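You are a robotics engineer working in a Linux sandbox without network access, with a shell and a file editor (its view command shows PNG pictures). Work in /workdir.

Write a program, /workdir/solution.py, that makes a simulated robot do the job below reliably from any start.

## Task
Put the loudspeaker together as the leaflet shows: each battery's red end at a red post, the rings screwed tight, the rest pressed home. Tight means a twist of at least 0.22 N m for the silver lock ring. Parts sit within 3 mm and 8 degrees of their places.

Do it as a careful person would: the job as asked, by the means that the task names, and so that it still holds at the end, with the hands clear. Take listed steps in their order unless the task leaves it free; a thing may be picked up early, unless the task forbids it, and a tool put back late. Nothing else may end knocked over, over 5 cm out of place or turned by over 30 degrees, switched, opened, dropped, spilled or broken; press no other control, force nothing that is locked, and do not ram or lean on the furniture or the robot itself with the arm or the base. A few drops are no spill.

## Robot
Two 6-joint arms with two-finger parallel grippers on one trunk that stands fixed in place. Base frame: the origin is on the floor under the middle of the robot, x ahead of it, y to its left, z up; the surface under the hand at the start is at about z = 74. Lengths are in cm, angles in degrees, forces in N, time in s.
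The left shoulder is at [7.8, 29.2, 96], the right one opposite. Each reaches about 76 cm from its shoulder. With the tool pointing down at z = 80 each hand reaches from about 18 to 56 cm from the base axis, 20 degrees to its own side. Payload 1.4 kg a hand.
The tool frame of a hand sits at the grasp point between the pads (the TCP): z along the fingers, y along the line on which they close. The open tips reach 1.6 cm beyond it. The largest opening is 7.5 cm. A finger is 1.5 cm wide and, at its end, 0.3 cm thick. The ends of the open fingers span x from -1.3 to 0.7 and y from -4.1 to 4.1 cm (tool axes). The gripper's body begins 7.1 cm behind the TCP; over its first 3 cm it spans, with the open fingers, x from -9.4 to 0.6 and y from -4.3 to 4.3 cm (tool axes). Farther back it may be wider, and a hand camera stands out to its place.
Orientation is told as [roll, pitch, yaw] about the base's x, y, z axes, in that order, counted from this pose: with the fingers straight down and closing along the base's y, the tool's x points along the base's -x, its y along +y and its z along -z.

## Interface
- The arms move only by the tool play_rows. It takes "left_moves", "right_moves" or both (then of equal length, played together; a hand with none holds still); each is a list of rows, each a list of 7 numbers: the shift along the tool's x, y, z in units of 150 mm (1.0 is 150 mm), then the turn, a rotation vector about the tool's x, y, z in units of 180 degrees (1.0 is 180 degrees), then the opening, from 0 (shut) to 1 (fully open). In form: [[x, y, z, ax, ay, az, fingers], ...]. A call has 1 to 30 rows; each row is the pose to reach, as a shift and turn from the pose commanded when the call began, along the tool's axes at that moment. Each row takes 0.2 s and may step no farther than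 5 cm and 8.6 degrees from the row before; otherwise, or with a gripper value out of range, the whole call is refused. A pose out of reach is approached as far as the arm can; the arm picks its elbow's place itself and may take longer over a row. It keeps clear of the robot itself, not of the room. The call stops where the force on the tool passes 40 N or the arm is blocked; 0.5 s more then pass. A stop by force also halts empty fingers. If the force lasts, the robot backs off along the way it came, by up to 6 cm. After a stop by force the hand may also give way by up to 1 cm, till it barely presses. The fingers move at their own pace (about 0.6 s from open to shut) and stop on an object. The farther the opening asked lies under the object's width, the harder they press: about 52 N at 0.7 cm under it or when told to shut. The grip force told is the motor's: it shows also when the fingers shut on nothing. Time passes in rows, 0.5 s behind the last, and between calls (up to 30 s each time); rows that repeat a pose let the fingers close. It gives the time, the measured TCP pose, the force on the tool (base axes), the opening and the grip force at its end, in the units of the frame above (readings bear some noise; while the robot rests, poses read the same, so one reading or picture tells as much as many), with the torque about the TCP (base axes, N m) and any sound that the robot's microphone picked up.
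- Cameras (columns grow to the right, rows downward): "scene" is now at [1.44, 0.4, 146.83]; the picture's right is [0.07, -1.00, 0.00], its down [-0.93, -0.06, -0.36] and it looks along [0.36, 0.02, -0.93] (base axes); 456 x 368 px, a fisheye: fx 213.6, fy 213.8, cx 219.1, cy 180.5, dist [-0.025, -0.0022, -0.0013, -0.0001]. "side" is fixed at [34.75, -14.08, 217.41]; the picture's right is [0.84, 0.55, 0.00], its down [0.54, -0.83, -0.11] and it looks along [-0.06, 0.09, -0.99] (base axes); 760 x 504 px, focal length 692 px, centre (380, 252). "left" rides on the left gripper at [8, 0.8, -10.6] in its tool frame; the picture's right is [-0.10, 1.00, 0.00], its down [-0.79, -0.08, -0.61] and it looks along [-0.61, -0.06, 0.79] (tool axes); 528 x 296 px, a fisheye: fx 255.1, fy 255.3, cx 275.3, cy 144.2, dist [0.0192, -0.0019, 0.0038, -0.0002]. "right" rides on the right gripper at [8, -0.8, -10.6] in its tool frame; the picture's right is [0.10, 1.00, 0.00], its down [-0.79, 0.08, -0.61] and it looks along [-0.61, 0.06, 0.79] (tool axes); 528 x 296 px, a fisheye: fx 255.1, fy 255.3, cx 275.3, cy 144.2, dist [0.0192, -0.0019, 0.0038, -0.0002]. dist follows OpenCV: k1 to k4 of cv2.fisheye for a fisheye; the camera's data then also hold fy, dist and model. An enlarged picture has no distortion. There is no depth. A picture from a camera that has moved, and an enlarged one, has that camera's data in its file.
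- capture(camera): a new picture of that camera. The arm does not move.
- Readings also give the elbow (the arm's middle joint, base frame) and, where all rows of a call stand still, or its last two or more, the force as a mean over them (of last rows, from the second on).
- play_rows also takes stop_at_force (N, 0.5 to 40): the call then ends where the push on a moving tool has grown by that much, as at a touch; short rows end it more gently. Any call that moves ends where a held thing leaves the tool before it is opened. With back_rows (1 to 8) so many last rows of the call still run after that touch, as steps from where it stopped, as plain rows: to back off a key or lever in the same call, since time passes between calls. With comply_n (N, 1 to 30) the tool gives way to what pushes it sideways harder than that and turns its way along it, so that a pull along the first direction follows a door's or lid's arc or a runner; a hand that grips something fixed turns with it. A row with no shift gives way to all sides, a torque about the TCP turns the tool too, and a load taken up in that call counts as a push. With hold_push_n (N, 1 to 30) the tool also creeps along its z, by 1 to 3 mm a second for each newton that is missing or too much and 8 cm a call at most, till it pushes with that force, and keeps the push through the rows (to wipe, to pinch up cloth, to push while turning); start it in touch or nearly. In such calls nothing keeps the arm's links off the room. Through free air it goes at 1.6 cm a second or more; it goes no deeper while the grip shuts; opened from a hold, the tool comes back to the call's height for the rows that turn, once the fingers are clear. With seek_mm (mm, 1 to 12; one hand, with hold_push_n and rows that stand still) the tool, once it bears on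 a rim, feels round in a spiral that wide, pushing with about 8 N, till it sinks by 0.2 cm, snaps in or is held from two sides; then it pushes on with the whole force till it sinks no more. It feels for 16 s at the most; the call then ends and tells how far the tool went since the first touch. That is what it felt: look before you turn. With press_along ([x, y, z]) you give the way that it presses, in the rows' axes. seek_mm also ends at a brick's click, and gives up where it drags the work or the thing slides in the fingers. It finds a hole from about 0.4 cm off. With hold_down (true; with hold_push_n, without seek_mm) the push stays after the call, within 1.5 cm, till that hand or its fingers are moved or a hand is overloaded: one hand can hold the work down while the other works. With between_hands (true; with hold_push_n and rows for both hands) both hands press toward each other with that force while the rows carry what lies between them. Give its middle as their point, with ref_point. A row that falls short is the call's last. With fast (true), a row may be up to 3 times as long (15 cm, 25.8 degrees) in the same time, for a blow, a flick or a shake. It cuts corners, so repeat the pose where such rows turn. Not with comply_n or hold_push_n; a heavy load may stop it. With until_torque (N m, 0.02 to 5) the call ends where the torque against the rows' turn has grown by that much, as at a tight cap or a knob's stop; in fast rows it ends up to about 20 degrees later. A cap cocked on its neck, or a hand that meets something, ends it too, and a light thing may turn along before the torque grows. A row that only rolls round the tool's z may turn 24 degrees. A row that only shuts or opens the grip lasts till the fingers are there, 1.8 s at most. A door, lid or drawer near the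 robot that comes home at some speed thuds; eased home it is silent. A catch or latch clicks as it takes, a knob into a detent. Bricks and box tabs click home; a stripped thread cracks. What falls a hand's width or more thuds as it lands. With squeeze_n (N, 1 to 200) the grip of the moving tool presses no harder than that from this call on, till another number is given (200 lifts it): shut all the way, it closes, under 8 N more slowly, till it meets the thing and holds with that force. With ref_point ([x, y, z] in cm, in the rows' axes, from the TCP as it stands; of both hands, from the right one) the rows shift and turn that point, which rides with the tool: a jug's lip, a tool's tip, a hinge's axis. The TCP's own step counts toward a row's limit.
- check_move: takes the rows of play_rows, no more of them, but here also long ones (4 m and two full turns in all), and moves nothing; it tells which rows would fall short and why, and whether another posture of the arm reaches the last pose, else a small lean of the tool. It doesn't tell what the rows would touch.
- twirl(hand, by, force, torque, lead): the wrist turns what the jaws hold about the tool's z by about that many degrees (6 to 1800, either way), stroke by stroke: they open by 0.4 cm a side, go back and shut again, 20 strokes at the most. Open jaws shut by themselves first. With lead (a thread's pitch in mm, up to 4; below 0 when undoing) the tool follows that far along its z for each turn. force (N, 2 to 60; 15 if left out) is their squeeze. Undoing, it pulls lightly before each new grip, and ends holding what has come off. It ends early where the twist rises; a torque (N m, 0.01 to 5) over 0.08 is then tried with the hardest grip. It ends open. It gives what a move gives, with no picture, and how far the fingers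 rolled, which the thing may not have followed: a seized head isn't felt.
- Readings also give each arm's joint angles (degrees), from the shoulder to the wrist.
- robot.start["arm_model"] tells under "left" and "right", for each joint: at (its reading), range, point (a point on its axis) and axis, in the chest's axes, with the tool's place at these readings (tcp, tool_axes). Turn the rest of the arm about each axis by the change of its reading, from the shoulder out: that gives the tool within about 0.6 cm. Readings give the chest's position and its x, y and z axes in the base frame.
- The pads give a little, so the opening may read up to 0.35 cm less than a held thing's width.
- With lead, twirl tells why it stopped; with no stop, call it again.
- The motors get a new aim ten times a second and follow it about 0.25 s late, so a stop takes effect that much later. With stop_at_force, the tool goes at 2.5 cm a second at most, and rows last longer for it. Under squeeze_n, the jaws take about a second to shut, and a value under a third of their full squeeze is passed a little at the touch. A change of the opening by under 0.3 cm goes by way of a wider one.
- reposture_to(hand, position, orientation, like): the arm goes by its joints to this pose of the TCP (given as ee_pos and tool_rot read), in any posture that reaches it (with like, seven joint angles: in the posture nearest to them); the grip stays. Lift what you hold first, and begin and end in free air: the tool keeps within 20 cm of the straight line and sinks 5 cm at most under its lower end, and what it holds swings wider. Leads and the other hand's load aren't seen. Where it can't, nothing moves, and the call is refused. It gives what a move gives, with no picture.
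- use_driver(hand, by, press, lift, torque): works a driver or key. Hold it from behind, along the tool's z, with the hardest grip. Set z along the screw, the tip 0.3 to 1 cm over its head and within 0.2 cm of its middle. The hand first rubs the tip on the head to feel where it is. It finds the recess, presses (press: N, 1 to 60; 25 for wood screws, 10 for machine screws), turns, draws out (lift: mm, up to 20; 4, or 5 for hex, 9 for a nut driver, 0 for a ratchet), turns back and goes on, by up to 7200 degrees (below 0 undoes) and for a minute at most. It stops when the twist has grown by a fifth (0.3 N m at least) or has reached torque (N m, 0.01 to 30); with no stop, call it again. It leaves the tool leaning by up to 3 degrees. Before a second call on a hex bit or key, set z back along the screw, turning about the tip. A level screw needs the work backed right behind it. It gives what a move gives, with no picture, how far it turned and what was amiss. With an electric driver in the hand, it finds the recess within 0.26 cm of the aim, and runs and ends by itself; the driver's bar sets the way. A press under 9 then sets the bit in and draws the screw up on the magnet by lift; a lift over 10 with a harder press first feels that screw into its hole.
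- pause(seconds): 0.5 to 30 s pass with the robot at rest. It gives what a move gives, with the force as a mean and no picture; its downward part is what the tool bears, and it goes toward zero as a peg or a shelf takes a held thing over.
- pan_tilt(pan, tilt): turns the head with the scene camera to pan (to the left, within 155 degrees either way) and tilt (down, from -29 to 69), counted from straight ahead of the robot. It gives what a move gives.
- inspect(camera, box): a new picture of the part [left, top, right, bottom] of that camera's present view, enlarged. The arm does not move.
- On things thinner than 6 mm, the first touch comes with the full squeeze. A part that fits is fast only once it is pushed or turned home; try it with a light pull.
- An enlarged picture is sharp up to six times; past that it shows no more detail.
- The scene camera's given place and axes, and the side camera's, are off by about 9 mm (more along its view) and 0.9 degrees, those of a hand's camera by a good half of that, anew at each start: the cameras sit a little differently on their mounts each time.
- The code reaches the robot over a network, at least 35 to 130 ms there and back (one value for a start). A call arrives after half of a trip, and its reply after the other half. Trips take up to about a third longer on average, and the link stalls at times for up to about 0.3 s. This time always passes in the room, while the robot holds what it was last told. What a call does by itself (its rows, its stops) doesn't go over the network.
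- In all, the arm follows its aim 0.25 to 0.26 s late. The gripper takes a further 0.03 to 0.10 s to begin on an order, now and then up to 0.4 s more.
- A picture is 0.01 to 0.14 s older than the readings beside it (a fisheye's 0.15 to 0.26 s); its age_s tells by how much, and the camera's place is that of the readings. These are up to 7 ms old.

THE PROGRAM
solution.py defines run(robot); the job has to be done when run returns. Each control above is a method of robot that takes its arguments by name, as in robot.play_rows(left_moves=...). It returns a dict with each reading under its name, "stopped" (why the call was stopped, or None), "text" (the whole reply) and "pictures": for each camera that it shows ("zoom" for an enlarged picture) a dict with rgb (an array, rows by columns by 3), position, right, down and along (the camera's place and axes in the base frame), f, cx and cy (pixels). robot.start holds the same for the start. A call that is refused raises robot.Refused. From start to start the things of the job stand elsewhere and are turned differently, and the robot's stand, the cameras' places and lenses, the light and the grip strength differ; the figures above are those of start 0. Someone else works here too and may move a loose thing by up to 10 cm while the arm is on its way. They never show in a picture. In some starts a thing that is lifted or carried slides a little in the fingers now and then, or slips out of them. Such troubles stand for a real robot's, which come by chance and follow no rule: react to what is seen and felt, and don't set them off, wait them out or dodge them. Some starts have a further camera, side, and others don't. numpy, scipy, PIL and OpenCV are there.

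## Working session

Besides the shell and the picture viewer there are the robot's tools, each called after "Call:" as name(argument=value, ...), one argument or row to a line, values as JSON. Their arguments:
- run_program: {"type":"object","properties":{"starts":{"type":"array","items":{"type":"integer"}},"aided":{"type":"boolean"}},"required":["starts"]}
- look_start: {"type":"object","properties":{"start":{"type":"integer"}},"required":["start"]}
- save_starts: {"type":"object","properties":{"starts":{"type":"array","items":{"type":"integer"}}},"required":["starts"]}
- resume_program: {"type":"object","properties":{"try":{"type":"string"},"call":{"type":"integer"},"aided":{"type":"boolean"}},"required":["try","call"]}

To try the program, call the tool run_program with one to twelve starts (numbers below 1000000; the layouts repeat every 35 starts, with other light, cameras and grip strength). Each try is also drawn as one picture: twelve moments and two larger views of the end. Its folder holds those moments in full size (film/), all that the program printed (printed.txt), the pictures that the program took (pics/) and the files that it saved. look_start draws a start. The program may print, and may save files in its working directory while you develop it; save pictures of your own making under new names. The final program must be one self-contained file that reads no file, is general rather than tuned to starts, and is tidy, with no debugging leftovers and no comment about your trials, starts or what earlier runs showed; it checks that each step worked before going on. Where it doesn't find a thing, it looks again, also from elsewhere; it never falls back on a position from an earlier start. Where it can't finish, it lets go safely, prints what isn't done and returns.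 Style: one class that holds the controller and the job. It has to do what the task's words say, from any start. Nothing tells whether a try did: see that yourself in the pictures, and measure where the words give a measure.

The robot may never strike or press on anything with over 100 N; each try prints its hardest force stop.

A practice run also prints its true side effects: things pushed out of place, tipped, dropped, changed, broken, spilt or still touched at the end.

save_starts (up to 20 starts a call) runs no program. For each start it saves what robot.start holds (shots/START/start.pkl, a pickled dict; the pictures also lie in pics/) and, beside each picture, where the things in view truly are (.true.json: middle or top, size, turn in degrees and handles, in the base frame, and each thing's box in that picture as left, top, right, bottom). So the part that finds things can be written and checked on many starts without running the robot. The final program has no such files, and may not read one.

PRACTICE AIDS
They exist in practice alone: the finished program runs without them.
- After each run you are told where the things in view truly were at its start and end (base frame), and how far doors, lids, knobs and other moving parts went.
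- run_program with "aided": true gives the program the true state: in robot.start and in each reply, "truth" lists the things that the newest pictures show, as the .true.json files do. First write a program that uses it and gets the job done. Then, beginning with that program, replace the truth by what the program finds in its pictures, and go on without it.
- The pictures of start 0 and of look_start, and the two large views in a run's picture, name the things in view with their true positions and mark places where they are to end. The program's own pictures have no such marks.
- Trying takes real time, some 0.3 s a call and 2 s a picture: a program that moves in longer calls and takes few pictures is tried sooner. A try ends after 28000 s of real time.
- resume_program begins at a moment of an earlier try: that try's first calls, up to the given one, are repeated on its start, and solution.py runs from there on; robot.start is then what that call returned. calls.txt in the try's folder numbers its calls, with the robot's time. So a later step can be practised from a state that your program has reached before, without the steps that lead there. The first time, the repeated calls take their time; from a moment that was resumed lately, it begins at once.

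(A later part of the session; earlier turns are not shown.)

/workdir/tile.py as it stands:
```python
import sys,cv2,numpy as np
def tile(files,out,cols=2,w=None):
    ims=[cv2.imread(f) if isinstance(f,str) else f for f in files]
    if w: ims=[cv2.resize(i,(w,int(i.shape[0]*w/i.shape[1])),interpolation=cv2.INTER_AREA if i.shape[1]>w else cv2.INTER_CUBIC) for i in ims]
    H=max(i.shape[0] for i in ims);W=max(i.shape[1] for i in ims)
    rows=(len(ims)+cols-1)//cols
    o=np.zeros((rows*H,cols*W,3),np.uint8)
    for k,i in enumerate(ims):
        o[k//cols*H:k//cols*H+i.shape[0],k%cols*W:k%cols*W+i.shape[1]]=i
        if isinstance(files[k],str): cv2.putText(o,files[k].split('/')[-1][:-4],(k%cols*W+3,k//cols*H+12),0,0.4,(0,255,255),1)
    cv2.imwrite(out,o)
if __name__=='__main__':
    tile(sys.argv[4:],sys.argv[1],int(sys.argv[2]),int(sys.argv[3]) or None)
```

```bash
cd /workdir && cat src/50_controller.py
```

```text
# ---------------------------------------------------------------- the controller and the job

class Setback(Exception):
    """A step did not work out; the job looks again and tries anew."""


def read_pose(reply, hand):
    pose = shift(reply[hand + '_ee_pos'])
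    pose[:3, :3] = Rotation.from_euler('xyz', reply[hand + '_tool_rot'], degrees=True).as_matrix()
    return pose @ TOOL_DOWN


def new_arm(hand, start):
    pose, lens = read_pose(start, hand), start['pictures'][hand]
    return Record(name=hand, lens=lens, mount=inverse(pose) @ view_of(lens).pose, command=pose, in_step=False,
                  joints=solve_joints(hand, pose), way=np.ones(6, int), extra_lead=np.zeros((2, 6)),
                  errors=np.zeros(len(ERROR_SPREAD)), doubt=np.diag(ERROR_SPREAD ** 2),
                  opening=7.5, width=7.5, squeeze=0.0, held=None, parked=False)


def lead_of(arm, joints, way):
    """How far the command has to be ahead of joints that move in these directions."""
    return way * friction(joints) + arm.extra_lead[(way + 1) // 2, range(6)]


def new_thing(kind, pose, seated=False):
    return Record(kind=kind, pose=pose, seated=seated, grip=None, failures=0)


def middle_of(thing):
    return apply(thing.pose, shape_of(thing.kind).middle)


class Assembler:
    def __init__(self, robot):
        self.robot = robot
        self.arms = [new_arm(hand, robot.start) for hand in SIDES]
        self.ground = np.full(MAP_SIZE, MAT, np.float32)
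        self.things = []
        self.case = None
        self.maps = relief(self.ground, [])

    # ------------------------------------------------------------ moving

    def note(self, reply):
        """Takes the readings of a reply into the state of both arms."""
        for arm in self.arms:
            joints = solve_joints(arm.name, read_pose(reply, arm.name))
            travel, arm.joints = np.abs(joints - arm.joints).sum(), joints
            keep = np.ones(len(ERROR_SPREAD))
            keep[REMAINDER] = np.exp(-(travel / 50) ** 2 - 0.02 * min(travel, 1))
            arm.errors *= keep
            arm.doubt = arm.doubt * np.outer(keep, keep) + np.diag((1 - keep ** 2) * ERROR_SPREAD ** 2)
            arm.width, arm.squeeze = reply[arm.name + '_width'], reply[arm.name + '_grasp_force']
        return reply

    def send(self, arm, commands, openings=None, **options):
        """Plays commanded poses, dividing long steps.  Tells whether they all ran."""
        steps, last = [], arm.command
        for pose, opening in zip(commands, openings or [arm.opening] * len(commands)):
            distance, degrees = apart(last, pose)
            count = int(max(distance / 4.8, degrees / 7.5)) + 1
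            steps += [(between(last, pose, (k + 1) / count), opening) for k in range(count)]
            last = pose
        while steps:
            rows = []
            while steps and len(rows) < 30 and apart(arm.command, steps[0][0])[1] < 80:
                last, arm.opening = steps.pop(0)
                six = untwist(inverse(arm.command) @ last)
                rows.append([*map(float, np.r_[six[:3] / 15, six[3:] / np.pi]), min(max(arm.opening / 7.5, 0.0), 1.0)])
            reply = self.note(self.robot.play_rows(**{arm.name + '_moves': rows}, **options))
            arm.command = last
            if reply['stopped'] or 'out of reach' in reply['text']:
                arm.command, arm.in_step = read_pose(reply, arm.name), False
                return False
        return True

    def drive(self, arm, path, rest=2, free=True):
        """Takes the joints through readings, leading each by its friction, which it learns in free air."""
        aim, at, run = solve_joints(arm.name, arm.command), arm.joints, np.zeros(6)
        commands = []
        for goal in path:
            moving = np.abs(goal - at) > 0.03
            way = np.where(moving, np.sign(goal - at), arm.way).astype(int)
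            run = run * (way == arm.way) + moving * np.abs(goal - at)
            arm.way, at = way, np.where(moving, goal, at)
            aim = np.where(moving, at + lead_of(arm, at, way), aim)
            commands.append(forward(arm.name, aim))
        arm.parked = False
        if not self.send(arm, commands + commands[-1:] * rest):
            raise Setback('the arm was stopped')
        if free:
            arm.extra_lead[(arm.way + 1) // 2, range(6)] += (run > 0.8 * RUN_UP) * (at - arm.joints).clip(-0.6, 0.6) * 0.8
            arm.extra_lead = arm.extra_lead.clip(-1, 1)

    def follow(self, arm, path, rest=2, free=True):
        """Takes the true tool through poses."""
        self.drive(arm, [read_joints_for(arm, pose) for pose in path], rest, free)

    def line(self, arm, goal, speed):
        """Poses from the tool's present one straight to `goal`, at so many cm a second."""
        start = true_tool(arm)
        distance, degrees = apart(start, goal)
        count = int(max(distance, degrees / 4) / (0.2 * speed)) + 1
        return [between(start, goal, (k + 1) / count) for k in range(count)]

    def settle(self, arm, goal, across, upward, degrees=1.5, point=(0, 0, 1.5), tries=7):
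        """Brings a point of the tool to rest at its place in `goal`, within the given tolerances.

        Joints stick and slip, so each correction is a stroke with a run-up, made by as few joints as will do.
        Sideways the aim is the arc on which the shoulder alone would lower the point.
        """
        if apart(true_tool(arm), goal)[0] > 0.7 or apart(true_tool(arm), goal)[1] > 3:
            self.follow(arm, self.line(arm, goal, 3.0))
        for attempt in range(tries + 1):
            tool = true_tool(arm)
            effects = joint_effects(arm, apply(tool, point))
            scale = np.diag(1 / np.r_[across, across, upward, [np.radians(degrees)] * 3])
            scale[:2, 2] = -effects[:2, 1] / effects[2, 1] / across
            miss, effects = scale @ motion_between(point, tool, goal), scale @ effects
            worst = max(length(miss[:2]), abs(miss[2]), length(miss[3:]))
            if worst < 1 + attempt / 10 or attempt == tries:
                return worst < 2
            step = fewest_joints(effects, miss)
            way = np.r_[arm.way[0], 1, 1, arm.way[3:]]
            self.drive(arm, [arm.joints + (step - way * RUN_UP) * (step != 0)] * 2 + [arm.joints + step])

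    def lower(self, arm, depth):
        """Lets the tool down by the shoulder alone, so that the other joints keep their aim."""
        fall = joint_effects(arm, true_tool(arm)[:3, 3])[2, 1]
        self.drive(arm, [arm.joints - np.eye(6)[1] * depth / fall * share for share in (0.5, 1)], free=False)

    def bear(self, arm, goal, force, point):
        """Pushes a point of the tool straight down on its line in `goal`, by winding up the soft joints.

        Gives the height of the point over its place in `goal`, and how far it is off the line.
        """
        height = (apply(true_tool(arm), point) - apply(goal, point))[2]
        pose = shift(0, 0, height) @ goal
        joints = read_joints_for(arm, pose)
        wind_up = -force * joint_effects(arm, apply(pose, point))[2] / np.radians(100) / STIFFNESS
        back, forth = (lead_of(arm, joints, np.full(6, way)) for way in (-1, 1))
        aim = joints + wind_up + (forth + back) / 2 + (forth - back) / 2 * np.tanh(wind_up / friction(joints))
        command = forward(arm.name, aim)
        if not self.send(arm, [between(arm.command, command, 0.5), command, command]):
            raise Setback('the arm was stopped')
        off = apply(true_tool(arm), point) - apply(goal, point)
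        return off[2], length(off[:2])

    def ease(self, arm):
        """Takes all push off the tool where it stands."""
        command = forward(arm.name, arm.joints + arm.extra_lead.mean(0))
        self.send(arm, [between(arm.command, command, share) for share in (0.35, 0.7, 1, 1)])

    def raised(self, arm, pose, lift):
        """A pose so much higher, drawn in toward the shoulder as far as the arm needs for that."""
        inward = unit((pose[:3, 3] - [6, 30 * SIDES[arm.name], 0]) * [-1, -1, 0])
        for pull in np.arange(0, 15, 0.5):
            higher = shift(lift * Z + pull * inward) @ pose
            if true_joints_for(arm, higher)[2] - max(arm.errors[2], 0) > JOINT_LOW[2] + 4:
                break
        return higher

    def travel(self, arm, goal):
        """Takes the hand, and what it holds, over everything in the way to a pose."""
        start, end = true_joints(arm), true_joints_for(arm, goal)
        shares = np.linspace(0, 1, int(np.abs(end - start).max() / 4.5) + 2)
        poses = np.array([shift(arm.errors[BASE]) @ forward(arm.name, start + (end - start) * s) for s in shares])
        points = np.vstack(gripper_points(0.0, round(arm.width, 0)))
        if arm.held:
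            points = np.vstack([points, apply(arm.held.grip, shape_of(arm.held.kind).specks)])
        needed = poses[:, 2, 3] - gaps(self.maps[-1], poses, points)
        needed = ndimage.maximum_filter1d(needed, 3)
        needed = np.minimum(np.maximum.accumulate(needed), np.maximum.accumulate(needed[::-1])[::-1])
        path = [self.raised(arm, pose, max(0, height - pose[2, 3])) for pose, height in zip(poses, needed)]
        rise = self.line(arm, path[0], 10) + path[:1] if needed[0] > poses[0, 2, 3] + 0.3 else []
        count = int(apart(path[-1], goal)[0] / 1.5) + 1
        sink = [between(path[-1], goal, k / count) for k in range(count + 1)]
        arm.extra_lead *= np.exp(-np.abs(end - start).sum() / 150)
        self.follow(arm, rise + path[1:] + sink)
        if not arm.in_step:
            self.resume_command(arm)

    def resume_command(self, arm):
        """Sets the commanded pose outright, after rows that did not run as sent."""
        angles = Rotation.from_matrix((arm.command @ TOOL_DOWN)[:3, :3]).as_euler('xyz', degrees=True)
        try:
            self.note(self.robot.reposture_to(hand=arm.name, position=arm.command[:3, 3].tolist(),
                                              orientation=angles.tolist()))
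            arm.in_step = True
        except self.robot.Refused:
            arm.in_step = False

    def set_jaws(self, arm, *openings):
        self.send(arm, [arm.command] * (len(openings) + 1), [*openings, openings[-1]])

    def park(self, arm):
        if not arm.parked:
            side = SIDES[arm.name]
            self.travel(arm, shift(23, 42 * side, 97) @ tool_attitude(30 * side, 0))
            arm.parked = True

    def engage(self, arm):
        """Clears the table of the other arm."""
        for other in self.arms:
            if other is not arm:
                self.park(other)

    def remap(self, without=None):
        self.maps = relief(self.ground, [t for t in self.things if t is not without and t.grip is None])

    # ------------------------------------------------------------ looking with the hands

    def hand_view(self, arm, point, radius):
        """An enlarged picture round a point, in the tool's frame and with the gripper masked."""
        local = apply(inverse(true_tool(arm) @ arm.mount), point)
        box = zoom_box(arm.lens, local, np.arctan(radius / length(local)), 88)
        view = seen_from(view_of(self.robot.inspect(camera=arm.name, box=box)['pictures']['zoom']), arm.mount)
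        mask_convex(view, gripper_pieces(arm.width), 3)
        return view

    def calibrate_mount(self, arm):
        """Finds where the camera sits on the hand from the outline of the fingers."""
        self.set_jaws(arm, 4.0)
        view = self.hand_view(arm, true_tool(arm)[:3, 3], 4.8)
        view.usable[:] = 1
        edges = finger_edges(arm.width)
        guesses = [shift(unit(arm.mount[:3, 3]) * d) for d in np.arange(-2, 2.1, 0.5)]
        fits = [fit_pose(view, lambda eye: edges, guess, covariance(0.6, 0.5), 0.2, prior=np.eye(4))
                for guess in search_pose(view, lambda eye: edges, guesses, (0, 0, 0), 4, 1.5, 0.05)[:3]]
        fit = max(fits, key=lambda fit: fit.merit)
        if fit.support > 0.75:
            arm.mount = inverse(fit.pose) @ arm.mount
        return fit.support > 0.75

    def hand_spread(self, arm, point):
        effects = error_effects(arm, point)
        return effects @ arm.doubt @ effects.T + covariance(0.03, 0.1)

    def absorb(self, arm, fit, expected, pivot, spread):
        """Shares what a fit differs from the expected pose between the arm's errors and the thing's pose."""
        point = apply(expected, pivot)
        effects, total = error_effects(arm, point), self.hand_spread(arm, point) + spread
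        relative = inverse(true_tool(arm)) @ fit.pose
        gain = arm.doubt @ effects.T
        arm.errors = arm.errors - gain @ np.linalg.solve(total, motion_between(pivot, expected, fit.pose))
        arm.doubt = arm.doubt - gain @ fit.information @ np.linalg.inv(np.eye(6) + total @ fit.information) @ gain.T
        if not spread.any():
            arm.errors[REMAINDER] += motion_between((0, 0, 0), true_tool(arm), expected @ inverse(relative))
        return true_tool(arm) @ relative

    def fix_on_kit(self, arm, view, point):
        """Corrects the hand's pose by where the picture shows the case and what is seated in it."""
        view = seen_from(view, view.pose)
        if arm.held:
            mask_convex(view, [apply(arm.held.grip, shape_of(arm.held.kind).specks)], 4)
        view.pose = true_tool(arm) @ arm.mount
        eye, into = view.pose[:3, 3], inverse(self.case.pose)
        bodies, screens = ([(shape_of(t.kind), into @ t.pose) for t in self.things
                            if t.grip is None and t.seated == seated] for seated in (True, False))
        edges_at, pivot = edge_source(bodies, screens), apply(into, point)
        spread = self.hand_spread(arm, point)
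        doubt = np.sqrt(np.trace(spread[:3, :3]))
        fit = fit_pose(view, edges_at, self.case.pose, spread, min(0.1 + doubt, 0.4), pivot)
        if fit.merit < 0.62 or doubt > 0.5:
            guesses = [shift(point + unit(eye - point) * d) @ turn(eye - point, a) @ shift(-point) @ self.case.pose
                       for a in np.array([0, -1, 1, -2, 2]) * min(2 * doubt, 3) for d in (0, -1, 1)]
            for guess in search_pose(view, edges_at, guesses, pivot, 13, min(1 + 2 * doubt, 5), 0.15)[:3]:
                other = fit_pose(view, edges_at, guess, spread, 0.35, pivot, self.case.pose)
                fit = max(fit, other, key=lambda fit: fit.merit)
        if fit.support < 0.5:
            return False
        self.absorb(arm, fit, self.case.pose, pivot, np.zeros((6, 6)))
        return True

    def fix_in_hand(self, arm, view):
        """Measures how the held part sits in the fingers."""
        thing, shape = arm.held, shape_of(arm.held.kind)
        edges_at = edge_source([(shape, np.eye(4))])
        pivot = apply(inverse(thing.grip), (0, 0, 1.0))
        spread = covariance((0.15, 0.08, 0.15), (2, 4, 3))
        fit = fit_pose(view, edges_at, thing.grip, spread, 0.15, pivot)
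        if fit.merit < 0.62:
            guesses = [thing.grip] + [shift(0, 0, 1) @ turn(axis, degrees) @ shift(0, 0, -1) @ thing.grip
                                      for axis in (Y, Z) for degrees in (-16, -8, 8, 16)]
            for guess in search_pose(view, edges_at, guesses, pivot, min(shape.radius, 7), 1.0, 0.06)[:3]:
                other = fit_pose(view, edges_at, guess, spread, 0.2, pivot, thing.grip)
                fit = max(fit, other, key=lambda fit: fit.merit)
        if fit.support > 0.5:
            thing.grip = fit.pose
        return fit.support > 0.5

    def fix_on_thing(self, arm, thing, guesses=()):
        """Measures where a loose part lies before the hand."""
        shape = shape_of(thing.kind)
        point, edges_at = middle_of(thing), edge_source([(shape, np.eye(4))])
        view = self.hand_view(arm, point, shape.radius + 2)
        view.pose = true_tool(arm) @ arm.mount
        total = self.hand_spread(arm, point) + thing.spread
        doubt = np.sqrt(np.trace(total[:3, :3]))
        starts = [thing.pose]
        if doubt > 0.3:
            nearer = unit(view.pose[:3, 3] - point)
            poses = [shift(nearer * d) @ pose for pose in [thing.pose, *guesses] for d in (0, -doubt, doubt)]
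            starts = search_pose(view, edge_source([(shape, np.eye(4))]), poses, shape.middle, shape.radius,
                                 min(3 * doubt, 2.5), 0.04 + shape.radius / 100)[:4]
        fit = max((fit_pose(view, edges_at, start, total, 0.2, shape.middle, thing.pose) for start in starts),
                  key=lambda fit: fit.merit)
        if fit.support < 0.55:
            return False
        thing.pose = self.absorb(arm, fit, thing.pose, shape.middle, thing.spread)
        thing.spread = np.linalg.inv(np.linalg.inv(thing.spread) + fit.information) + covariance(0.05, 0.5)
        return True
```

```bash
cd /workdir && cat dev/x1.py dev/debug.py dev/cfg.py dev/off.py dev/t.py dev/vis.py; ls runs
```

```text
def from_truth(t):
    kind = t['name'].split()[-1]; s = shape_of(kind); c = np.array(t['centre']); guesses = []
    if kind == 'battery':
        R = turn(Z, t['yaw']) @ turn(Y, 90); guesses = [R @ turn(Y, a) for a in (-15, 15)]
    elif kind in ('board', 'baffle'): R = turn(Z, t['yaw'] + 90)
    else:
        R = turn(Z, t['yaw'] + 90 * (kind == 'bumper'))
        if t['tilt']: guesses = [turn((np.cos(a), np.sin(a), 0), t['tilt']) @ R for a in np.radians(np.arange(0, 360, 20))]
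    th = new_thing(kind, shift(c) @ R @ shift(-s.middle)); th.guesses = [shift(c) @ g @ shift(-s.middle) for g in guesses]
    th.spread = covariance(.3, (15, 15, 3) if guesses else (1, 1, 3)); return th
def setup(robot):
    job = Assembler(Spy(robot)); R = job.robot
    for arm in job.arms: job.park(arm)
    R.pan_tilt(pan=0, tilt=60); truth = R.capture(camera='scene')['truth']
    job.things = [from_truth(t) for t in truth]
    K = CASES[SEED(robot, truth)]
    job.case = new_thing('case', shift(*K, MAT), True); job.things.append(job.case)
    job.ground[:] = TABLE; a, b = cells_of(np.array([[K[0] - 22.5, K[1] - 30], [K[0] + 8, K[1] + 30]]))
    job.ground[a[0]:a[1], b[0]:b[1]] = MAT; job.ground[cells_of(np.array([K[0] + 16, 0]))[0]:, b[0] + 60:b[1] - 60] = 100
    for t in job.things[:-1]:
        for seat in PARTS[t.kind].seats:
            if length(apply(job.case.pose @ seat, shape_of(t.kind).middle) - middle_of(t)) < .5: t.seated = True; t.pose = job.case.pose @ seat
    job.remap()
    for arm in job.arms:
        job.calibrate_mount(arm); side = SIDES[arm.name]; c = job.case.pose[:3, 3]
        for d, yaw, tilt in ((-9, 12), -30, 15), ((-6, 3), 10, 35), ((-7, 8), -70, 30):
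            goal = shift(c + [d[0], d[1] * side, 12]) @ tool_attitude(yaw * side, tilt)
            job.travel(arm, job.raised(arm, goal, 0)); job.fix_on_kit(arm, job.hand_view(arm, c, 13), c)
        say(arm.errors); job.park(arm)
    return job
def SEED(robot, truth):
    b = [t['centre'] for t in truth if 'board' in t['name']][0]
    if b[2] < 77.5 or abs((b[0] + 17.8 - 2.2 + 2.5) % 5 - 2.5) > 1: CASES[0] = (round((b[0] - 2.2) / 5) * 5 + 2.2, round((b[1] - .2) / 5) * 5 + .2)
    else: CASES[0] = (round((b[0] + 17.8 - 2.2) / 5) * 5 + 2.2, round((b[1] - .2) / 5) * 5 + .2)
    return 0
CASES = {}
def run(robot):
    if PROBE(robot): return
    job = setup(robot)
    for kind in KINDS:
        for seat in PARTS[kind].seats:
            seat = job.case.pose @ seat
            if any(t.seated and t.kind == kind and length(t.pose[:3, 3] - seat[:3, 3]) < 1 for t in job.things): continue
            options = []
            for t in job.things:
                if t.kind == kind and not t.seated:
                    job.remap(without=t); options += [(job.direct_plan(arm, t, seat), t) for arm in job.arms]
            plan, t = min(options, key=lambda o: o[0].cost); say('=====', kind, [round(float(o[0].cost), 1) for o in options])
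            if not np.isfinite(plan.cost): return
            plan = job.pick(t, plan); say('plan', plan.arm.name, plan.width, np.array(plan.parts), attitude(plan.place @ plan.grasp), 'lift', plan.place[2, 3] - seat[2, 3], 'w', plan.arm.width, plan.arm.squeeze)
            place = job.insert(plan); job.release(plan.arm, plan.width)
            c = apply(place, shape_of(kind).middle); job.hand_view(plan.arm, c, 7); say('released w', plan.arm.width, plan.arm.squeeze, truth_of(kind, c), c)
            for spot in PARTS[kind].presses:
                job.press_home(t, place if kind != 'battery' else seat, spot, [plan.arm]); job.hand_view(plan.arm, c, 7); say('pressed', truth_of(kind, c), c)
            t.seated = True; t.pose = place; job.remap()
            job.fix_on_kit(plan.arm, job.hand_view(plan.arm, c, 7), c)
            if length(np.array(truth_of(kind, c)['centre']) - c) > .5: say('FAILED'); return
    say('cpu', time.process_time() - DBG.cpu, 'real', time.time() - DBG.t0)
def PROBE(robot):
    if abs(robot.start.get('left_ee_pos', [0])[0] - 27.53) > .02: return False
    job = Assembler(Spy(robot)); rng = np.random.default_rng(0); out = []
    for arm in job.arms: job.park(arm)
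    for arm in job.arms:
        for k in range(260):
            while True:
                T = shift(rng.uniform(14, 36), rng.uniform(-25, 50) * SIDES[arm.name], rng.uniform(75, 84)) @ tool_attitude(rng.uniform(-150, 150), rng.uniform(-30, 45), rng.uniform(-20, 20))
                q = solve_joints(arm.name, T)
                if (np.minimum(q - JOINT_LOW, JOINT_HIGH - q) > 2).all(): break
            six = untwist(inverse(arm.command) @ T)
            r = robot.check_move(**{arm.name + '_moves': [[*map(float, np.r_[six[:3] / 15, six[3:] / np.pi]), 1.0]]}); out.append((arm.name, T, r['text']))
    pickle.dump(out, open('probe.pkl', 'wb')); return True


# ======== development only
import time, pickle, os
np.set_printoptions(precision=2, suppress=True, linewidth=200)
DBG = Record(keys=set(), n=0, truth=[], t=0, t0=time.time(), calls=0, pics=[], cpu=time.process_time())
def say(*a): print(f'[{DBG.calls} {DBG.t:.0f}s]', *a, flush=True)
class Spy:
    def __init__(s, robot):
        s.r = robot; s.Refused = robot.Refused; s.start = dict(robot.start)
        if 'left_ee_pos' not in s.start: s.start.update(robot.pause(seconds=.5))
        s.start['pictures'] = dict(s.start.get('pictures') or {})
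        for c in ('left', 'right', 'scene'):
            if c not in s.start['pictures']: s.start['pictures'].update(robot.capture(camera=c)['pictures'])
    def __getattr__(s, name):
        def call(**k):
            r = getattr(s.r, name)(**k); DBG.calls += 1; DBG.t = r.get('t', DBG.t); DBG.last = r
            if r.get('truth'): DBG.truth = r['truth']
            if name == 'inspect': DBG.pic = r['pictures']['zoom']
            for line in r['text'].split('\n'):
                if any(w in line for w in ('sound', 'heard', 'click', 'thud', 'crack', 'out of reach', 'stopped in', 'microphone')): say('  !!', line[:250])
            for key in r:
                if key not in DBG.keys: DBG.keys.add(key); pass
                if 'sound' in key and r[key]: say('  !! sound', r[key])
            return r
        return call
def overlay(view, edges_at, pose, tag):
    im = (255 * (view.image[..., ::-1].clip(0, 255) / 255) ** .7).astype(np.uint8).copy()
    im[view.usable < .5] //= 2
    e = moved_edges(edges_at, pose, view.pose[:3, 3]); keep, px, n, w = project_edges(view, e)
    for u in px[::2]: cv2.circle(im, (int(u[0] * 16), int(u[1] * 16)), 8, (0, 0, 255), -1, cv2.LINE_AA, 4)
    cv2.putText(im, tag, (3, 14), 0, .5, (0, 255, 255)); return im
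_fit = fit_pose; FITS = []
def fit_pose(view, edges_at, *a, **k):
    r = _fit(view, edges_at, *a, **k); FITS.append((r, view, edges_at)); return r
def watch(name, text):
    old = getattr(Assembler, name)
    def new(self, *a, **k):
        FITS.clear(); before = text(self, None, *a, **k)
        out = old(self, *a, **k); line = text(self, (before, out), *a, **k)
        if FITS:
            r, view, edges_at = max(FITS, key=lambda f: f[0].merit); DBG.n += 1
            line = f'#{DBG.n} sup {r.support:.2f}/{r.seen:.0f}/{len(FITS)} ' + line
            cv2.imwrite(f'f{DBG.n:03d}.jpg', overlay(view, edges_at, r.pose, f'{DBG.n} c{DBG.calls} {name} {r.support:.2f}')); FITS.clear()
        if line: say(name, line)
        return out
    setattr(Assembler, name, new)
def deg(six): return np.r_[six[:3], np.degrees(six[3:])]
def truth_of(kind, near):
    c = [t for t in DBG.truth if kind in t['name']]
    return min(c, key=lambda t: length(np.array(t['centre']) - near)) if c else None
watch('calibrate_mount', lambda s, o, arm: arm.mount if o is None else f'{arm.name} {arm.mount[:3, 3]}')
watch('fix_on_kit', lambda s, o, arm, *a: true_tool(arm) if o is None else f'{arm.name} jump {deg(motion_between((0, 0, 1.5), o[0], true_tool(arm)))}')
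watch('fix_in_hand', lambda s, o, arm, *a: arm.held.grip if o is None else f'{arm.held.kind} w {arm.width} F {arm.squeeze} change {deg(motion_between(shape_of(arm.held.kind).middle, o[0], arm.held.grip))}')
watch('fix_on_thing', lambda s, o, arm, t, *a: inverse(true_tool(arm)) @ t.pose if o is None else
      f'{t.kind} rel change {deg(motion_between(shape_of(t.kind).middle, o[0], inverse(true_tool(arm)) @ t.pose))} at {middle_of(t)} tilt {angle(t.pose[:3, 2], Z):.0f}')
def _obs(s, o, arm, seat):
    if o is None: return
    c = apply(seat, shape_of(arm.held.kind).middle); t = truth_of(arm.held.kind, c)
    return f'OFF {deg(o[1])} ' + (f"truth {np.array(t['centre']) - c} tilt {t['tilt']} yaw {t['yaw']}" if t else '') + f" Fread {DBG.force.get(arm.name + '_ft_force')}"
watch('observe', _obs)
_note = Assembler.note
def note(self, reply): DBG.force = reply; return _note(self, reply)
Assembler.note = note
watch('settle', lambda s, o, arm, goal, *a, **k: DBG.calls if o is None else f'{DBG.calls - o[0]} calls {o[1]} err {deg(motion_between(a[3] if len(a) > 3 else (0, 0, 1.5), goal, true_tool(arm)))}')
watch('bear', lambda s, o, arm, goal, force, point: None if o is None else f'{force} N h {o[1][0]:.2f} off {deg(motion_between(point, goal, true_tool(arm)))} Fread {DBG.force.get(arm.name + "_ft_force")} w {arm.width}')
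VERBOSE = True
def attitude(T): return f'lean {np.degrees(np.arcsin(-T[2, 0])):.0f} roll {np.degrees(np.arcsin(T[2, 1])):.0f} yaw {heading(T[:3, 1]) - 90:.0f}'
KINDS=['battery','board','baffle','woofer']
import pickle,json,time,sys,glob
for f in sorted(glob.glob('/workdir/src/[1-8]*.py')):
    pass
exec(compile(''.join(open(f).read() for f in sorted(glob.glob('/workdir/src/*.py'))),'solution.py','exec'))
np.set_printoptions(precision=2,suppress=True,linewidth=170)
sys.path.insert(0,'/workdir')
from tile import tile
exec(open('/workdir/dev/x1.py').read().split('def setup')[0])
def attitude(T): return f'lean {np.degrees(np.arcsin(-T[2, 0])):.0f} roll {np.degrees(np.arcsin(T[2, 1])):.0f} yaw {wrap(heading(T[:3, 1]) - 90):.0f}'
def truths(s):
    th={}
    for f in glob.glob(f'/workdir/shots/{s}/pics/*.true.json'):
        for t in json.load(open(f))['things']: th[(t['name'],tuple(t['centre']))]=t
    return list(th.values())
def offline(s):
    job=Assembler(Record(start=pickle.load(open(f'/workdir/shots/{s}/start.pkl','rb')))); T=truths(s)
    job.things=[from_truth(t) for t in T]; b=[t['centre'] for t in T if 'board' in t['name']][0]; K=(b[0]+17.8,b[1])
    job.case=new_thing('case',shift(*K,MAT),True); job.things.append(job.case)
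    job.ground[:] = TABLE; a, b = cells_of(np.array([[K[0] - 22.5, K[1] - 30], [K[0] + 8, K[1] + 30]]))
    job.ground[a[0]:a[1], b[0]:b[1]] = MAT; job.ground[cells_of(np.array([K[0] + 16, 0]))[0]:, b[0] + 60:b[1] - 60] = 100
    return job
exec(open('dev/off.py').read())
for s in eval(sys.argv[1]):
  job=offline(s); print('start',s,job.case.pose[:2,3])
  for t in job.things:
      if t.guesses if t.kind!='case' else 0: t.pose=shift(middle_of(t))@(turn(Z,0) if t.kind!='battery' else placed(t.pose,(0,0,0)))@shift(-shape_of(t.kind).middle)
  for kind in PARTS:
    for seat in PARTS[kind].seats:
        seat=job.case.pose@seat; options=[]; t0=time.time()
        for t in job.things:
            if t.kind==kind and not t.seated:
                job.remap(without=t); options+=[(job.direct_plan(arm,t,seat),t) for arm in job.arms]
        p,t=min(options,key=lambda o:o[0].cost)
        if np.isfinite(p.cost): print(kind,[round(float(o[0].cost),1) for o in options],p.arm.name,p.width,np.array(p.parts),attitude(p.place@p.grasp),'lift %.2f'%(p.place[2,3]-seat[2,3]),'tip',apply(p.grasp,[0,0,1.6]),round(time.time()-t0,1))
        else: print(kind,'none')
        t.seated=True; t.pose=seat
import pickle,json,time,sys,glob
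for f in sorted(glob.glob('/workdir/src/[1-4]*.py')): exec(compile(open(f).read(),f,'exec'))
np.set_printoptions(precision=2,suppress=True,linewidth=170)
sys.path.insert(0,'/workdir')
from tile import tile
def pic_view(p):
    T=np.eye(4); T[:3,:3]=Rotation.from_matrix(np.array([p['right'],p['down'],p['along']]).T).as_matrix(); T[:3,3]=p['position']
    return make_view(p['rgb'],p['f'],(p['cx']-.5,p['cy']-.5),T)
def file_view(f):
    p=json.load(open(f+'.json')); p['rgb']=cv2.imread(f+'.png')[...,::-1]; return pic_view(p)
def draw(view,items,s=1.5,gamma=.7,text=''):
    im=cv2.resize((255*(view.image[...,::-1].clip(0,255)/255)**gamma).astype(np.uint8),None,fx=s,fy=s,interpolation=cv2.INTER_CUBIC)
    for k,(edges_at,pose) in enumerate(items):
        e=moved_edges(edges_at,pose,view.pose[:3,3]); keep,px,n,w=project_edges(view,e)
        for u in (px+.5)*s-.5: cv2.circle(im,(int(u[0]*16),int(u[1]*16)),8,[(0,0,255),(0,255,0),(255,0,255),(0,255,255)][k%4],-1,cv2.LINE_AA,4)
    cv2.putText(im,text,(3,14),0,.5,(0,255,255))
    return im
def E(shape): return lambda eye: visible_edges([(shape,np.eye(4))],eye)
R0=np.diag([-1.,1,-1])
def tool_pose(r,h):
    T=np.eye(4);T[:3,:3]=Rotation.from_euler('xyz',r[h+'_tool_rot'],degrees=True).as_matrix()@R0;T[:3,3]=r[h+'_ee_pos'];return T
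def mount_of(l):
    h=l['cam']; v=pic_view(l['pic']); v.pose=inverse(tool_pose(l['r'],h))@v.pose; w=l['r'][h+'_width']; ea=lambda e:finger_edges(w)
    p=search_pose(v,ea,[shift(unit(v.pose[:3,3])*d) for d in(-1.5,-1,-.5,0,.5,1,1.5)],(0,0,0),4,1.5,.05)[0]
    r=fit_pose(v,ea,p,covariance(.6,.5),.2,prior=np.eye(4))
    return inverse(r.pose)@v.pose, r, v.pose
002_start1
003_start0
004_start0
005_start7
006_start7
007_start0
007_start10
007_start4
007_start7
008_start10
009_start11
009_start7
010_start11
010_start7
011_start11
011_start7
012_start0
012_start11
012_start19
012_start5
013_start0
013_start11
014_start11
```

View /workdir/start0/pics/000_scene.png

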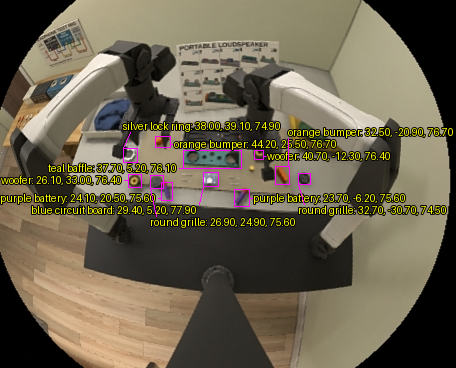

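```bash
cd /workdir && cat dev/partba.py dev/models.py; ls runs/012_start11 runs/012_start11/pics | head -120 | tr '\n' ' '; grep -h -A12 battery shots/0/pics/000_scene.true.json | head -40
```

```text
exec(open('dev/vis.py').read()); exec(open('dev/models.py').read())
import copy,os
def load(run='006_start7'):
    L=pickle.load(open(f'runs/{run}/log.pkl','rb')); return L
L=load()
M={}
for l in pickle.load(open('runs/007_start7/log.pkl','rb')):
    if l['tag']=='finger4': M[l['cam']]=mount_of(l)[0]
def vw(i):
    l=L[i]; v=pic_view(l['pic']); v.pose=M[l['cam']].copy(); mask_convex(v,gripper_pieces(7.5),4); v.pose=tool_pose(l['r'],l['cam'])@v.pose; return v
def ba(k,items,fixed,reaches=(.15,.1,.06,.04,.03,.03,.02,.02)):
    names=[n for n in D[k] if n not in fixed]
    def pts(d,S):
        a,b=[np.concatenate(x) for x in list(zip(*map(outline,solids(k,d))))[:2]]
        return a[S.edge]*(1-S.share)+b[S.edge]*S.share
    for reach in reaches:
        S=build_shape(solids(k,D[k]),.08); p0=pts(D[k],S)
        dP=np.stack([(pts({**D[k],n:D[k][n]+1e-4},S)-p0)/1e-4 for n in names],-1)
        H=np.eye(len(names))*200; g=np.zeros(len(names)); sup=[]
        for it in items:
            v,pose=it; r=fit_pose(v,E(S),pose,np.array([3,3,3,10,10,10.]),max(reach,.04),S.middle); it[1]=r.pose; sup.append(r.support)
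            v2=Record(**vars(v)); v2.pose=inverse(r.pose)@v.pose; v=v2; eye=v.pose[:3,3]
            e=E(S)(eye); keep,px,n,ln=project_edges(v,e); rc=max(1,reach*v.f/length(eye))
            o,c=nearest_edges(contrast_image(v,.8),px,n,rc)
            loc=apply(inverse(v.pose),e[0][keep]); pull=(np.c_[n,-np.sum(n*loc[:,:2],1)/loc[:,2]]*v.f/loc[:,2:])@v.pose[:3,:3].T
            Jp=np.c_[pull,np.cross(e[0][keep],pull)]; J=np.einsum('nk,nkd->nd',pull,dP[e[3]][keep])
            W=np.sqrt(ln*c**2/(c**2+.04**2)/(1+(o/rc)**2))[:,None]
            U,s,_=np.linalg.svd(Jp*W,full_matrices=False); Q=U[:,s>s[0]*3e-2]; J=J*W; J-=Q@(Q.T@J); H+=J.T@J; g+=J.T@(o*W[:,0])
        st=np.linalg.solve(H,g)
        for n,x in zip(names,st): D[k][n]=round(max(.01,D[k][n]+float(np.clip(x,-.12,.12))),3)
    print(k,np.array(sup),D[k]); S=build_shape(solids(k,D[k]),.08)
    return [draw(v,[(E(S),p)],1.0,text=k) for v,p in items]
def init(k,i,c,axes=(Z,),spins=(0,)):
    S=build_shape(solids(k,D[k]),.08); v=vw(i); eye=v.pose[:3,3]
    hyp=[shift(c)@shift(unit(eye-np.array(c))*d)@swing(Z,a)@turn(Z,s)@shift(-S.middle) for a in axes for s in spins for d in(-2,-1,0,1,2)]
    ps=search_pose(v,E(S),hyp,S.middle,S.radius,3,.08)[:4]
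    r=max((fit_pose(v,E(S),p,np.array([3,3,3,10,10,10.]),.2,S.middle) for p in ps),key=lambda r:r.support); return [v,r.pose]
def cone(t): return [apply(turn(Z,a)@turn(Y,t),Z) for a in range(0,360,15)]
ims=[]
ims+=ba('tube',[init('tube',i,[41.9,20,76.2]) for i in(11,12)],['R','H'])
ims+=ba('ring',[init('ring',i,[35.7,26.2,76.]) for i in(13,14)],['R','H'])
ims+=ba('tweeter',[init('tweeter',i,[27.9,22.9,76]) for i in(15,16)],['R','H'])
ims+=ba('woofer',[init('woofer',i,[28.8,35.1,75.3]) for i in(17,18)]+[init('woofer',i,[53.1,-14.6,75.7],cone(58)+cone(122)) for i in(21,22)],['R','H'])
ims+=ba('knob',[init('knob',i,[37.1,-14.7,75.8]) for i in(19,20)],['H'])
ims+=ba('bumper',[init('bumper',i,[49.2,-7.2,76.7],spins=(30,36,42,120,126,132)) for i in(23,)],['W','H','L'])
ims+=ba('grille',[init('grille',i,[19.8,-20.4,75.3],cone(21)) for i in(24,25)],['R','H'])
tile(ims,'v.png',4,450)
# parametric models for measuring
D=dict(
baffle=dict(W=6.,L=21.,t=1.2,cr=.5,bv=.05,cy=7.15,ro=2.45,ri=2.1,h=2.0,cb=.1,ci=.1,ty=2.75,tr=.85,hb=.05,ux=1.4,sx=-1.4,sr=.36,px=2.45,py=9.95,pr=.27),
case=dict(W=6.,L=21.,H=2.8,cr=.5,wall=.25,fl=.4,PL=24.2,by=11.4,bw=3.6,bt=.3,bh=3.0,ay=6.6,aw=2.0,al=6.6,at=.25,ah=1.2,ry=1.8,rw=.6,rl=4.,rh=1.2,p1=1.7,p2=.6,pr=.23,ph=1.9,px=2.45,py=9.95,qr=.24,qh=3.7,sr=.5,
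          ew=1.2,et=.3,eh=2.0,jx=3.05,jy=12.15,jt=.55,jh=.7,ja=2.75,jb=2.15),
board=dict(W=4.4,L=5.,t=.16,cr=.2,p1=1.7,p2=.6,ry=1.8,hr=.26,sx=-1.4,kx=-1.4,kw=1.4,kh=1.1,sr=.3,sh=4.,c1=-.5,c2=-1.4,cy=1.9,cR=.35,ch=1.1,ix=.5,iw=1.,ih=.28),
woofer=dict(r0=1.3,b0=.1,z1=.9,r1=1.4,r2=2.05,z2=1.75,z3=2.0,R=2.35,H=2.6,bv=.06,ri=2.0,zi=2.4,ry=1.6,rc=.62),
ring=dict(R=2.8,H=1.9,bv=.08,r1=2.4,z1=1.55,r2=2.1,z2=1.2,r3=2.45),
grille=dict(R=2.35,H=1.,bv=.08,r1=2.05,z1=.3),
tweeter=dict(r0=.8,b0=.08,z1=.9,R=1.15,H=1.9,bv=.08,rc=.72),
tube=dict(r0=.8,b0=.08,z1=1.5,R=1.,H=2.2,bv=.04,ri=.6,ci=.14),
knob=dict(R=.9,H=1.5,bv=.1),
bumper=dict(W=5.8,L=1.6,H=3.2,cr=.4,bv=.05),
battery=dict(R=.9,L=6.5,red=1.3,bv=.08),
)
def solids(k,d):
    d=Record(**d)
    if k=='baffle':
        s=[lathe(TEAL,[(d.cr-d.bv,0),(d.cr,d.bv),(d.cr,d.t-d.bv),(d.cr-d.bv,d.t)],core=(d.W/2-d.cr,d.L/2-d.cr))]
        for y in(-1,1):
            s+=[rod(TEAL,d.ro,d.t,d.h,(0,y*d.cy),d.cb),lathe(AIR,[(d.ri,0),(d.ri,d.h-d.ci),(d.ri+d.ci,d.h+.001)],(0,y*d.cy))]
        for r,at in[(d.tr,(0,d.ty)),(d.tr,(0,-d.ty)),(d.tr,(d.ux,0)),(d.sr,(d.sx,0)),(d.pr,(d.px,d.py)),(d.pr,(d.px,-d.py))]:
            s.append(lathe(AIR,[(r,0),(r,d.t-d.hb),(r+d.hb,d.t+.001)],at))
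        return s
    if k=='case':
        s=[block(DARK,(d.W,d.PL),0,d.fl,corner=d.cr),block(DARK,(d.W,d.L),d.fl,d.H,corner=d.cr),block(AIR,(d.W-2*d.wall,d.L-2*d.wall),d.fl,d.H,corner=d.cr-d.wall)]
        for y in(-1,1):
            s+=[block(DARK,(d.bw,d.bt),d.fl,d.bh,(0,y*d.by)),block(DARK,(d.aw+2*d.at,d.al+2*d.at),d.fl,d.ah,(0,y*d.ay)),block(AIR,(d.aw,d.al),d.fl,d.ah,(0,y*d.ay)),
                block(DARK,(d.rl,d.rw),d.fl,d.rh,(0,y*d.ry)),rod(DARK,d.sr,d.fl,d.H,(d.px,y*d.py)),rod(DARK,d.qr,d.H,d.qh,(d.px,y*d.py),.1),
                block(RED,(d.ew,d.et),d.ah,d.eh,(0,y*d.ay-d.al/2-d.et/2)),block(LIGHT,(d.ew-.2,d.et),d.ah,d.eh,(0,y*d.ay+d.al/2+d.et/2))]
            for x in(-1,1):
                s+=[block(LIGHT,(d.jt,d.ja),0,d.jh,(x*(d.jx+d.jt/2),y*(d.jy+d.jt-d.ja/2))),block(LIGHT,(d.jb,d.jt),0,d.jh,(x*(d.jx-d.jb/2),y*(d.jy+d.jt/2)))]
        return s+[rod(LIGHT,d.pr,d.rh,d.ph,(d.p1,d.ry),.1),rod(LIGHT,d.pr,d.rh,d.ph,(d.p2,-d.ry),.1)]
    if k=='board':
        return [block(BLUE,(d.W,d.L),0,d.t,corner=d.cr),rod(AIR,d.hr,0,d.t,(d.p1,d.ry)),rod(AIR,d.hr,0,d.t,(d.p2,-d.ry)),block(LIGHT,(d.kw,d.kw),d.t,d.kh,(d.kx,0)),rod(LIGHT,d.sr,d.kh,d.sh,(d.sx,0),.08),
                rod(LIGHT,d.cR,d.t,d.ch,(d.c1,d.cy)),rod(LIGHT,d.cR,d.t,d.ch,(d.c2,d.cy)),block(DARK,(d.iw,d.iw),d.t,d.ih,(d.ix,0))]
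    if k=='woofer':
        return [lathe(LIGHT,[(d.r0-d.b0,0),(d.r0,d.b0),(d.r0,d.z1)]),lathe(DARK,[(d.r1,d.z1),(d.r2,d.z2),(d.r2,d.z3),(d.R,d.z3+.001),(d.R,d.H-d.bv),(d.R-d.bv,d.H)]),rod(AIR,d.ri,d.zi,d.H),rod(YELLOW,d.ry,d.zi-.1,d.zi),rod(DARK,d.rc,d.zi-.1,d.zi)]
    if k=='ring':
        return [rod(LIGHT,d.R,0,d.H,bevel=d.bv),lathe(AIR,[(d.r3,0),(d.r3,d.z2),(d.r2,d.z2+.001),(d.r2,d.z1),(d.r1,d.z1+.001),(d.r1,d.H)])]
    if k=='grille':
        return [lathe(DARK,[(d.r1,0),(d.r1,d.z1),(d.R,d.z1+.001),(d.R,d.H-d.bv),(d.R-d.bv,d.H)])]
    if k=='tweeter':
        return [lathe(DARK,[(d.r0-d.b0,0),(d.r0,d.b0),(d.r0,d.z1)]),rod(ORANGE,d.R,d.z1,d.H,bevel=d.bv),rod(DARK,d.rc,d.H-.1,d.H)]
    if k=='tube':
        return [lathe(LIGHT,[(d.r0-d.b0,0),(d.r0,d.b0),(d.r0,d.z1),(d.R,d.z1+.001),(d.R,d.H-d.bv),(d.R-d.bv,d.H)]),lathe(AIR,[(d.ri,0),(d.ri,d.H-d.ci),(d.ri+d.ci,d.H+.001)])]
    if k=='knob': return [rod(YELLOW,d.R,0,d.H,bevel=d.bv)]
    if k=='bumper': return [block(ORANGE,(d.W,d.L),0,d.H,corner=d.cr,bevel=d.bv)]
    if k=='battery': return [lathe(PURPLE,[(d.R-d.bv,0),(d.R,d.bv),(d.R,d.L-d.red)]),rod(RED,d.R,d.L-d.red,d.L,bevel=d.bv)]
runs/012_start11: calls.txt f001.jpg f002.jpg f003.jpg f004.jpg f005.jpg f006.jpg f007.jpg f008.jpg f009.jpg f010.jpg f011.jpg f012.jpg f013.jpg f014.jpg f015.jpg f016.jpg f017.jpg f018.jpg f019.jpg f020.jpg f021.jpg f022.jpg f023.jpg f024.jpg f025.jpg f026.jpg f027.jpg f028.jpg f029.jpg f030.jpg f031.jpg f032.jpg f033.jpg f034.jpg f035.jpg f036.jpg f037.jpg f038.jpg f039.jpg f040.jpg f041.jpg f042.jpg f043.jpg f044.jpg f045.jpg f046.jpg f047.jpg f048.jpg f049.jpg f050.jpg film film.png pics printed.txt solution.py  runs/012_start11/pics: 000_left.json 000_left.png 000_right.json 000_right.png 000_scene.json 000_scene.png 000_side.json 000_side.png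 008_scene.json 008_scene.png 010_zoom.json 010_zoom.png 013_zoom.json 013_zoom.png 016_zoom.json 016_zoom.png 020_zoom.json 020_zoom.png 025_zoom.json 025_zoom.png 028_zoom.json 028_zoom.png 031_zoom.json 031_zoom.png 035_zoom.json 035_zoom.png 042_zoom.json 042_zoom.png 045_zoom.json 045_zoom.png 057_zoom.json 057_zoom.png 068_zoom.json 068_zoom.png 070_zoom.json 070_zoom.png 076_zoom.json 076_zoom.png 087_zoom.json 087_zoom.png 094_zoom.json 094_zoom.png 104_zoom.json 104_zoom.png 106_zoom.json 106_zoom.png 111_zoom.json 111_zoom.png 122_zoom.json 122_zoom.png 131_zoom.json 131_zoom.png 140_zoom.json 140_zoom.png 142_zoom.json 142_zoom.png 148_zoom.json 148_zoom.png 158_zoom.json 158_zoom.png 165_zoom.json {"time_s": 0.0, "things": [{"name": "blue circuit board", "centre": [29.4, 5.2, 77.9], "size": [5.0, 4.4, 4.0], "yaw": -90.0, "tilt": 0, "foot_top_z": [75.9, 79.9], "box": [203, 172, 218, 186]}, {"name": "woofer", "centre": [26.1, 33.0, 76.4], "size": [4.7, 4.7, 2.6], "yaw": 120.0, "tilt": 0, "foot_top_z": [75.1, 77.7], "box": [128, 174, 141, 187]}, {"name": "woofer", "centre": [40.7, -12.3, 76.4], "size": [4.7, 4.7, 2.6], "yaw": -90.0, "tilt": 0, "foot_top_z": [75.1, 77.7], "box": [254, 150, 263, 159]}, {"name": "purple battery", "centre": [24.1, 20.5, 75.6], "size": [6.5, 1.8, 1.8], "yaw": 24.0, "tilt": 158, "foot_top_z": [73.8, 77.5], "box": [161, 182, 172, 200]}, {"name": "purple battery", "centre": [23.7, -6.2, 75.6], "size": [6.5, 1.8, 1.8], "yaw": -32.0, "tilt": 16, "foot_top_z": [73.9, 77.2], "box": [234, 189, 249, 206]}, {"name": "teal baffle", "centre": [37.7, 5.2, 76.1], "size": [21.0, 6.0, 2.0], "yaw": -90.0, "tilt": 0, "foot_top_z": [75.1, 77.1], "box": [183, 150, 241, 168]}, {"name": "silver lock ring", "centre": [38.0, 39.1, 74.9], "size": [5.6, 5.6,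 1.9], "yaw": 52.0, "tilt": 0, "foot_top_z": [74.0, 75.9], "box": [123, 148, 137, 162]}, {"name": "round grille", "centre": [26.9, 24.9, 75.6], "size": [4.7, 4.7, 1.0], "yaw": -71.0, "tilt": 0, "foot_top_z": [75.1, 76.1], "box": [150, 175, 163, 188]}, {"name": "copper tweeter", "centre": [50.8, 28.6, 76.0], "size": [2.3, 2.3, 1.9], "yaw": -28.0, "tilt": 0, "foot_top_z": [75.1, 77.0]}, {"name": "orange bumper", "centre": [44.2, 25.5, 76.7], "size": [1.6, 5.8, 3.2], "yaw": 35.0, "tilt": 0, "foot_top_z": [75.1, 78.3], "box": [155, 136, 170, 147]}, {"name": "silver lock ring", "centre": [50.0, -13.8, 76.0], "size": [5.6, 5.6, 1.9], "yaw": -109.0, "tilt": 0, "foot_top_z": [75.1, 77.0]}, {"name": "round grille", "centre": [32.7, -30.7, 74.5], "size": [4.7, 4.7, 1.0], "yaw": -115.0, "tilt": 0, "foot_top_z": [74.0, 75.0], "box": [298, 173, 310, 184]}, {"name": "copper tweeter", "centre": [24.7, -25.2, 75.0], "size": [2.3, 2.3, 1.9], "yaw": 134.0, "tilt": 67, "foot_top_z": [73.2, 76.8]}, {"name": "orange bumper", "centre": [32.5, -20.9, 76.7], "size": [1.6, 5.8, 3.2], "yaw": 120.0, "tilt": 0, "foot_top_z": [75.1, 78.3], "box": [275, 166, 289, 184]}, {"name": "white bass tube", "centre": [56.2, 30.1, 75.1], "size": [2.0, 2.0, 2.2], "yaw": 127.0, "tilt": 0, "foot_top_z": [74.0, 76.2]}, {"name": "yellow knob", "centre": [34.5, -9.7, 75.8], "size": [1.8, 1.8, 1.5], "yaw": 74.0, "tilt": 0, "foot_top_z": [75.1, 76.6]}]}
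```

```bash
cd /workdir && grep -n "battery" runs/012_start11/printed.txt | head -40 | cut -c1-200; python3 tile.py v.png 3 528 runs/012_start11/pics/{042,045,057,068,070,106}_zoom.png
```

```text
11:[28 74s] ===== battery [8.4, 13.8, 8.4, 12.9]
13:[31 81s] fix_on_thing #9 sup 0.76/31/4 battery rel change [ 0.18 -0.1   0.03 -0.5   3.62  0.1 ] at [48.25 15.41 75.94] tilt 94
15:[33 84s] fix_on_thing #10 sup 0.74/31/3 battery rel change [-0.08 -0.01 -0.    0.83 -0.32 -0.28] at [48.25 15.4  75.94] tilt 93
19:[42 101s] fix_in_hand #11 sup 0.63/17/1 battery w 1.68 F 51.9 change [-0.09 -0.01 -0.05  0.01 -2.12 -0.14]
24:[51 115s] fix_in_hand #13 sup 0.64/17/1 battery w 1.68 F 51.9 change [-0.02  0.03 -0.02 -0.04  0.97  1.01]
28:[53 117s] fix_in_hand #15 sup 0.66/17/1 battery w 1.68 F 52.3 change [-0.   -0.   -0.   -0.04 -0.01 -0.23]
35:[58 123s] fix_in_hand #17 sup 0.71/17/1 battery w 1.68 F 52.3 change [ 0.01 -0.01 -0.01 -0.03  0.2  -0.09]
39:[67 137s] fix_in_hand #19 sup 0.68/17/1 battery w 1.68 F 52.2 change [-0.01  0.01 -0.01 -0.1   0.77 -0.39]
43:[73 146s] fix_in_hand #21 sup 0.67/17/1 battery w 1.68 F 51.7 change [ 0.02 -0.01 -0.02  0.    0.26  0.19]
47:[81 161s] fix_in_hand #23 sup 0.71/17/1 battery w 1.68 F 51.5 change [-0.    0.01  0.02 -0.07 -0.87 -0.22]
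50:[83 163s] fix_in_hand #25 sup 0.73/18/1 battery w 1.68 F 51.8 change [-0.01 -0.01  0.02  0.02 -0.22  0.16]
56:[88 169s] fix_in_hand #27 sup 0.69/17/1 battery w 1.68 F 51.4 change [-0.01  0.    0.01 -0.05  0.17 -0.04]
60:[97 183s] fix_in_hand #29 sup 0.70/17/1 battery w 1.68 F 51.8 change [ 0.   -0.   -0.   -0.03 -0.24  0.06]
64:[105 195s] fix_in_hand #31 sup 0.71/17/1 battery w 1.68 F 51.5 change [ 0.06  0.   -0.04  0.01 -0.2   0.31]
68:[113 209s] fix_in_hand #33 sup 0.70/18/1 battery w 1.68 F 52.0 change [ 0.02  0.   -0.02 -0.06 -0.05 -0.22]
71:[115 211s] fix_in_hand #35 sup 0.73/17/1 battery w 1.68 F 52.5 change [ 0.01  0.   -0.02 -0.02  0.31  0.1 ]
77:[120 216s] fix_in_hand #37 sup 0.75/17/1 battery w 1.68 F 51.7 change [ 0.01 -0.01 -0.01 -0.01 -0.16  0.04]
81:[129 230s] fix_in_hand #39 sup 0.68/17/1 battery w 1.68 F 51.5 change [ 0.02  0.01 -0.02 -0.03  0.19  0.  ]
85:[136 240s] fix_in_hand #41 sup 0.70/17/1 battery w 1.68 F 51.5 change [ 0.01 -0.   -0.02 -0.02  0.05 -0.12]
90:[140 245s] fix_in_hand #43 sup 0.70/17/1 battery w 1.68 F 51.9 change [ 0.05 -0.   -0.05  0.03  0.01  0.21]
93:[142 247s] fix_in_hand #45 sup 0.67/17/1 battery w 1.68 F 52.3 change [ 0.02  0.   -0.02 -0.    0.2  -0.05]
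99:[147 253s] fix_in_hand #47 sup 0.71/17/1 battery w 1.68 F 52.2 change [-0.   -0.    0.   -0.01 -0.16 -0.09]
103:[151 258s] released w 2.27 0.0 {'name': 'purple battery', 'centre': [57.2, 6.8, 77.1], 'size': [6.5, 1.8, 1.8], 'yaw': -87.0, 'tilt': 53, 'foot_top_z': [75.4, 78.8]} [57.2   6.82 76.4 ]
110:[162 274s] pressed {'name': 'purple battery', 'centre': [57.3, 6.8, 77.1], 'size': [6.5, 1.8, 1.8], 'yaw': -90.0, 'tilt': 68, 'foot_top_z': [75.4, 78.7]} [57.2   6.82 76.4 ]
```

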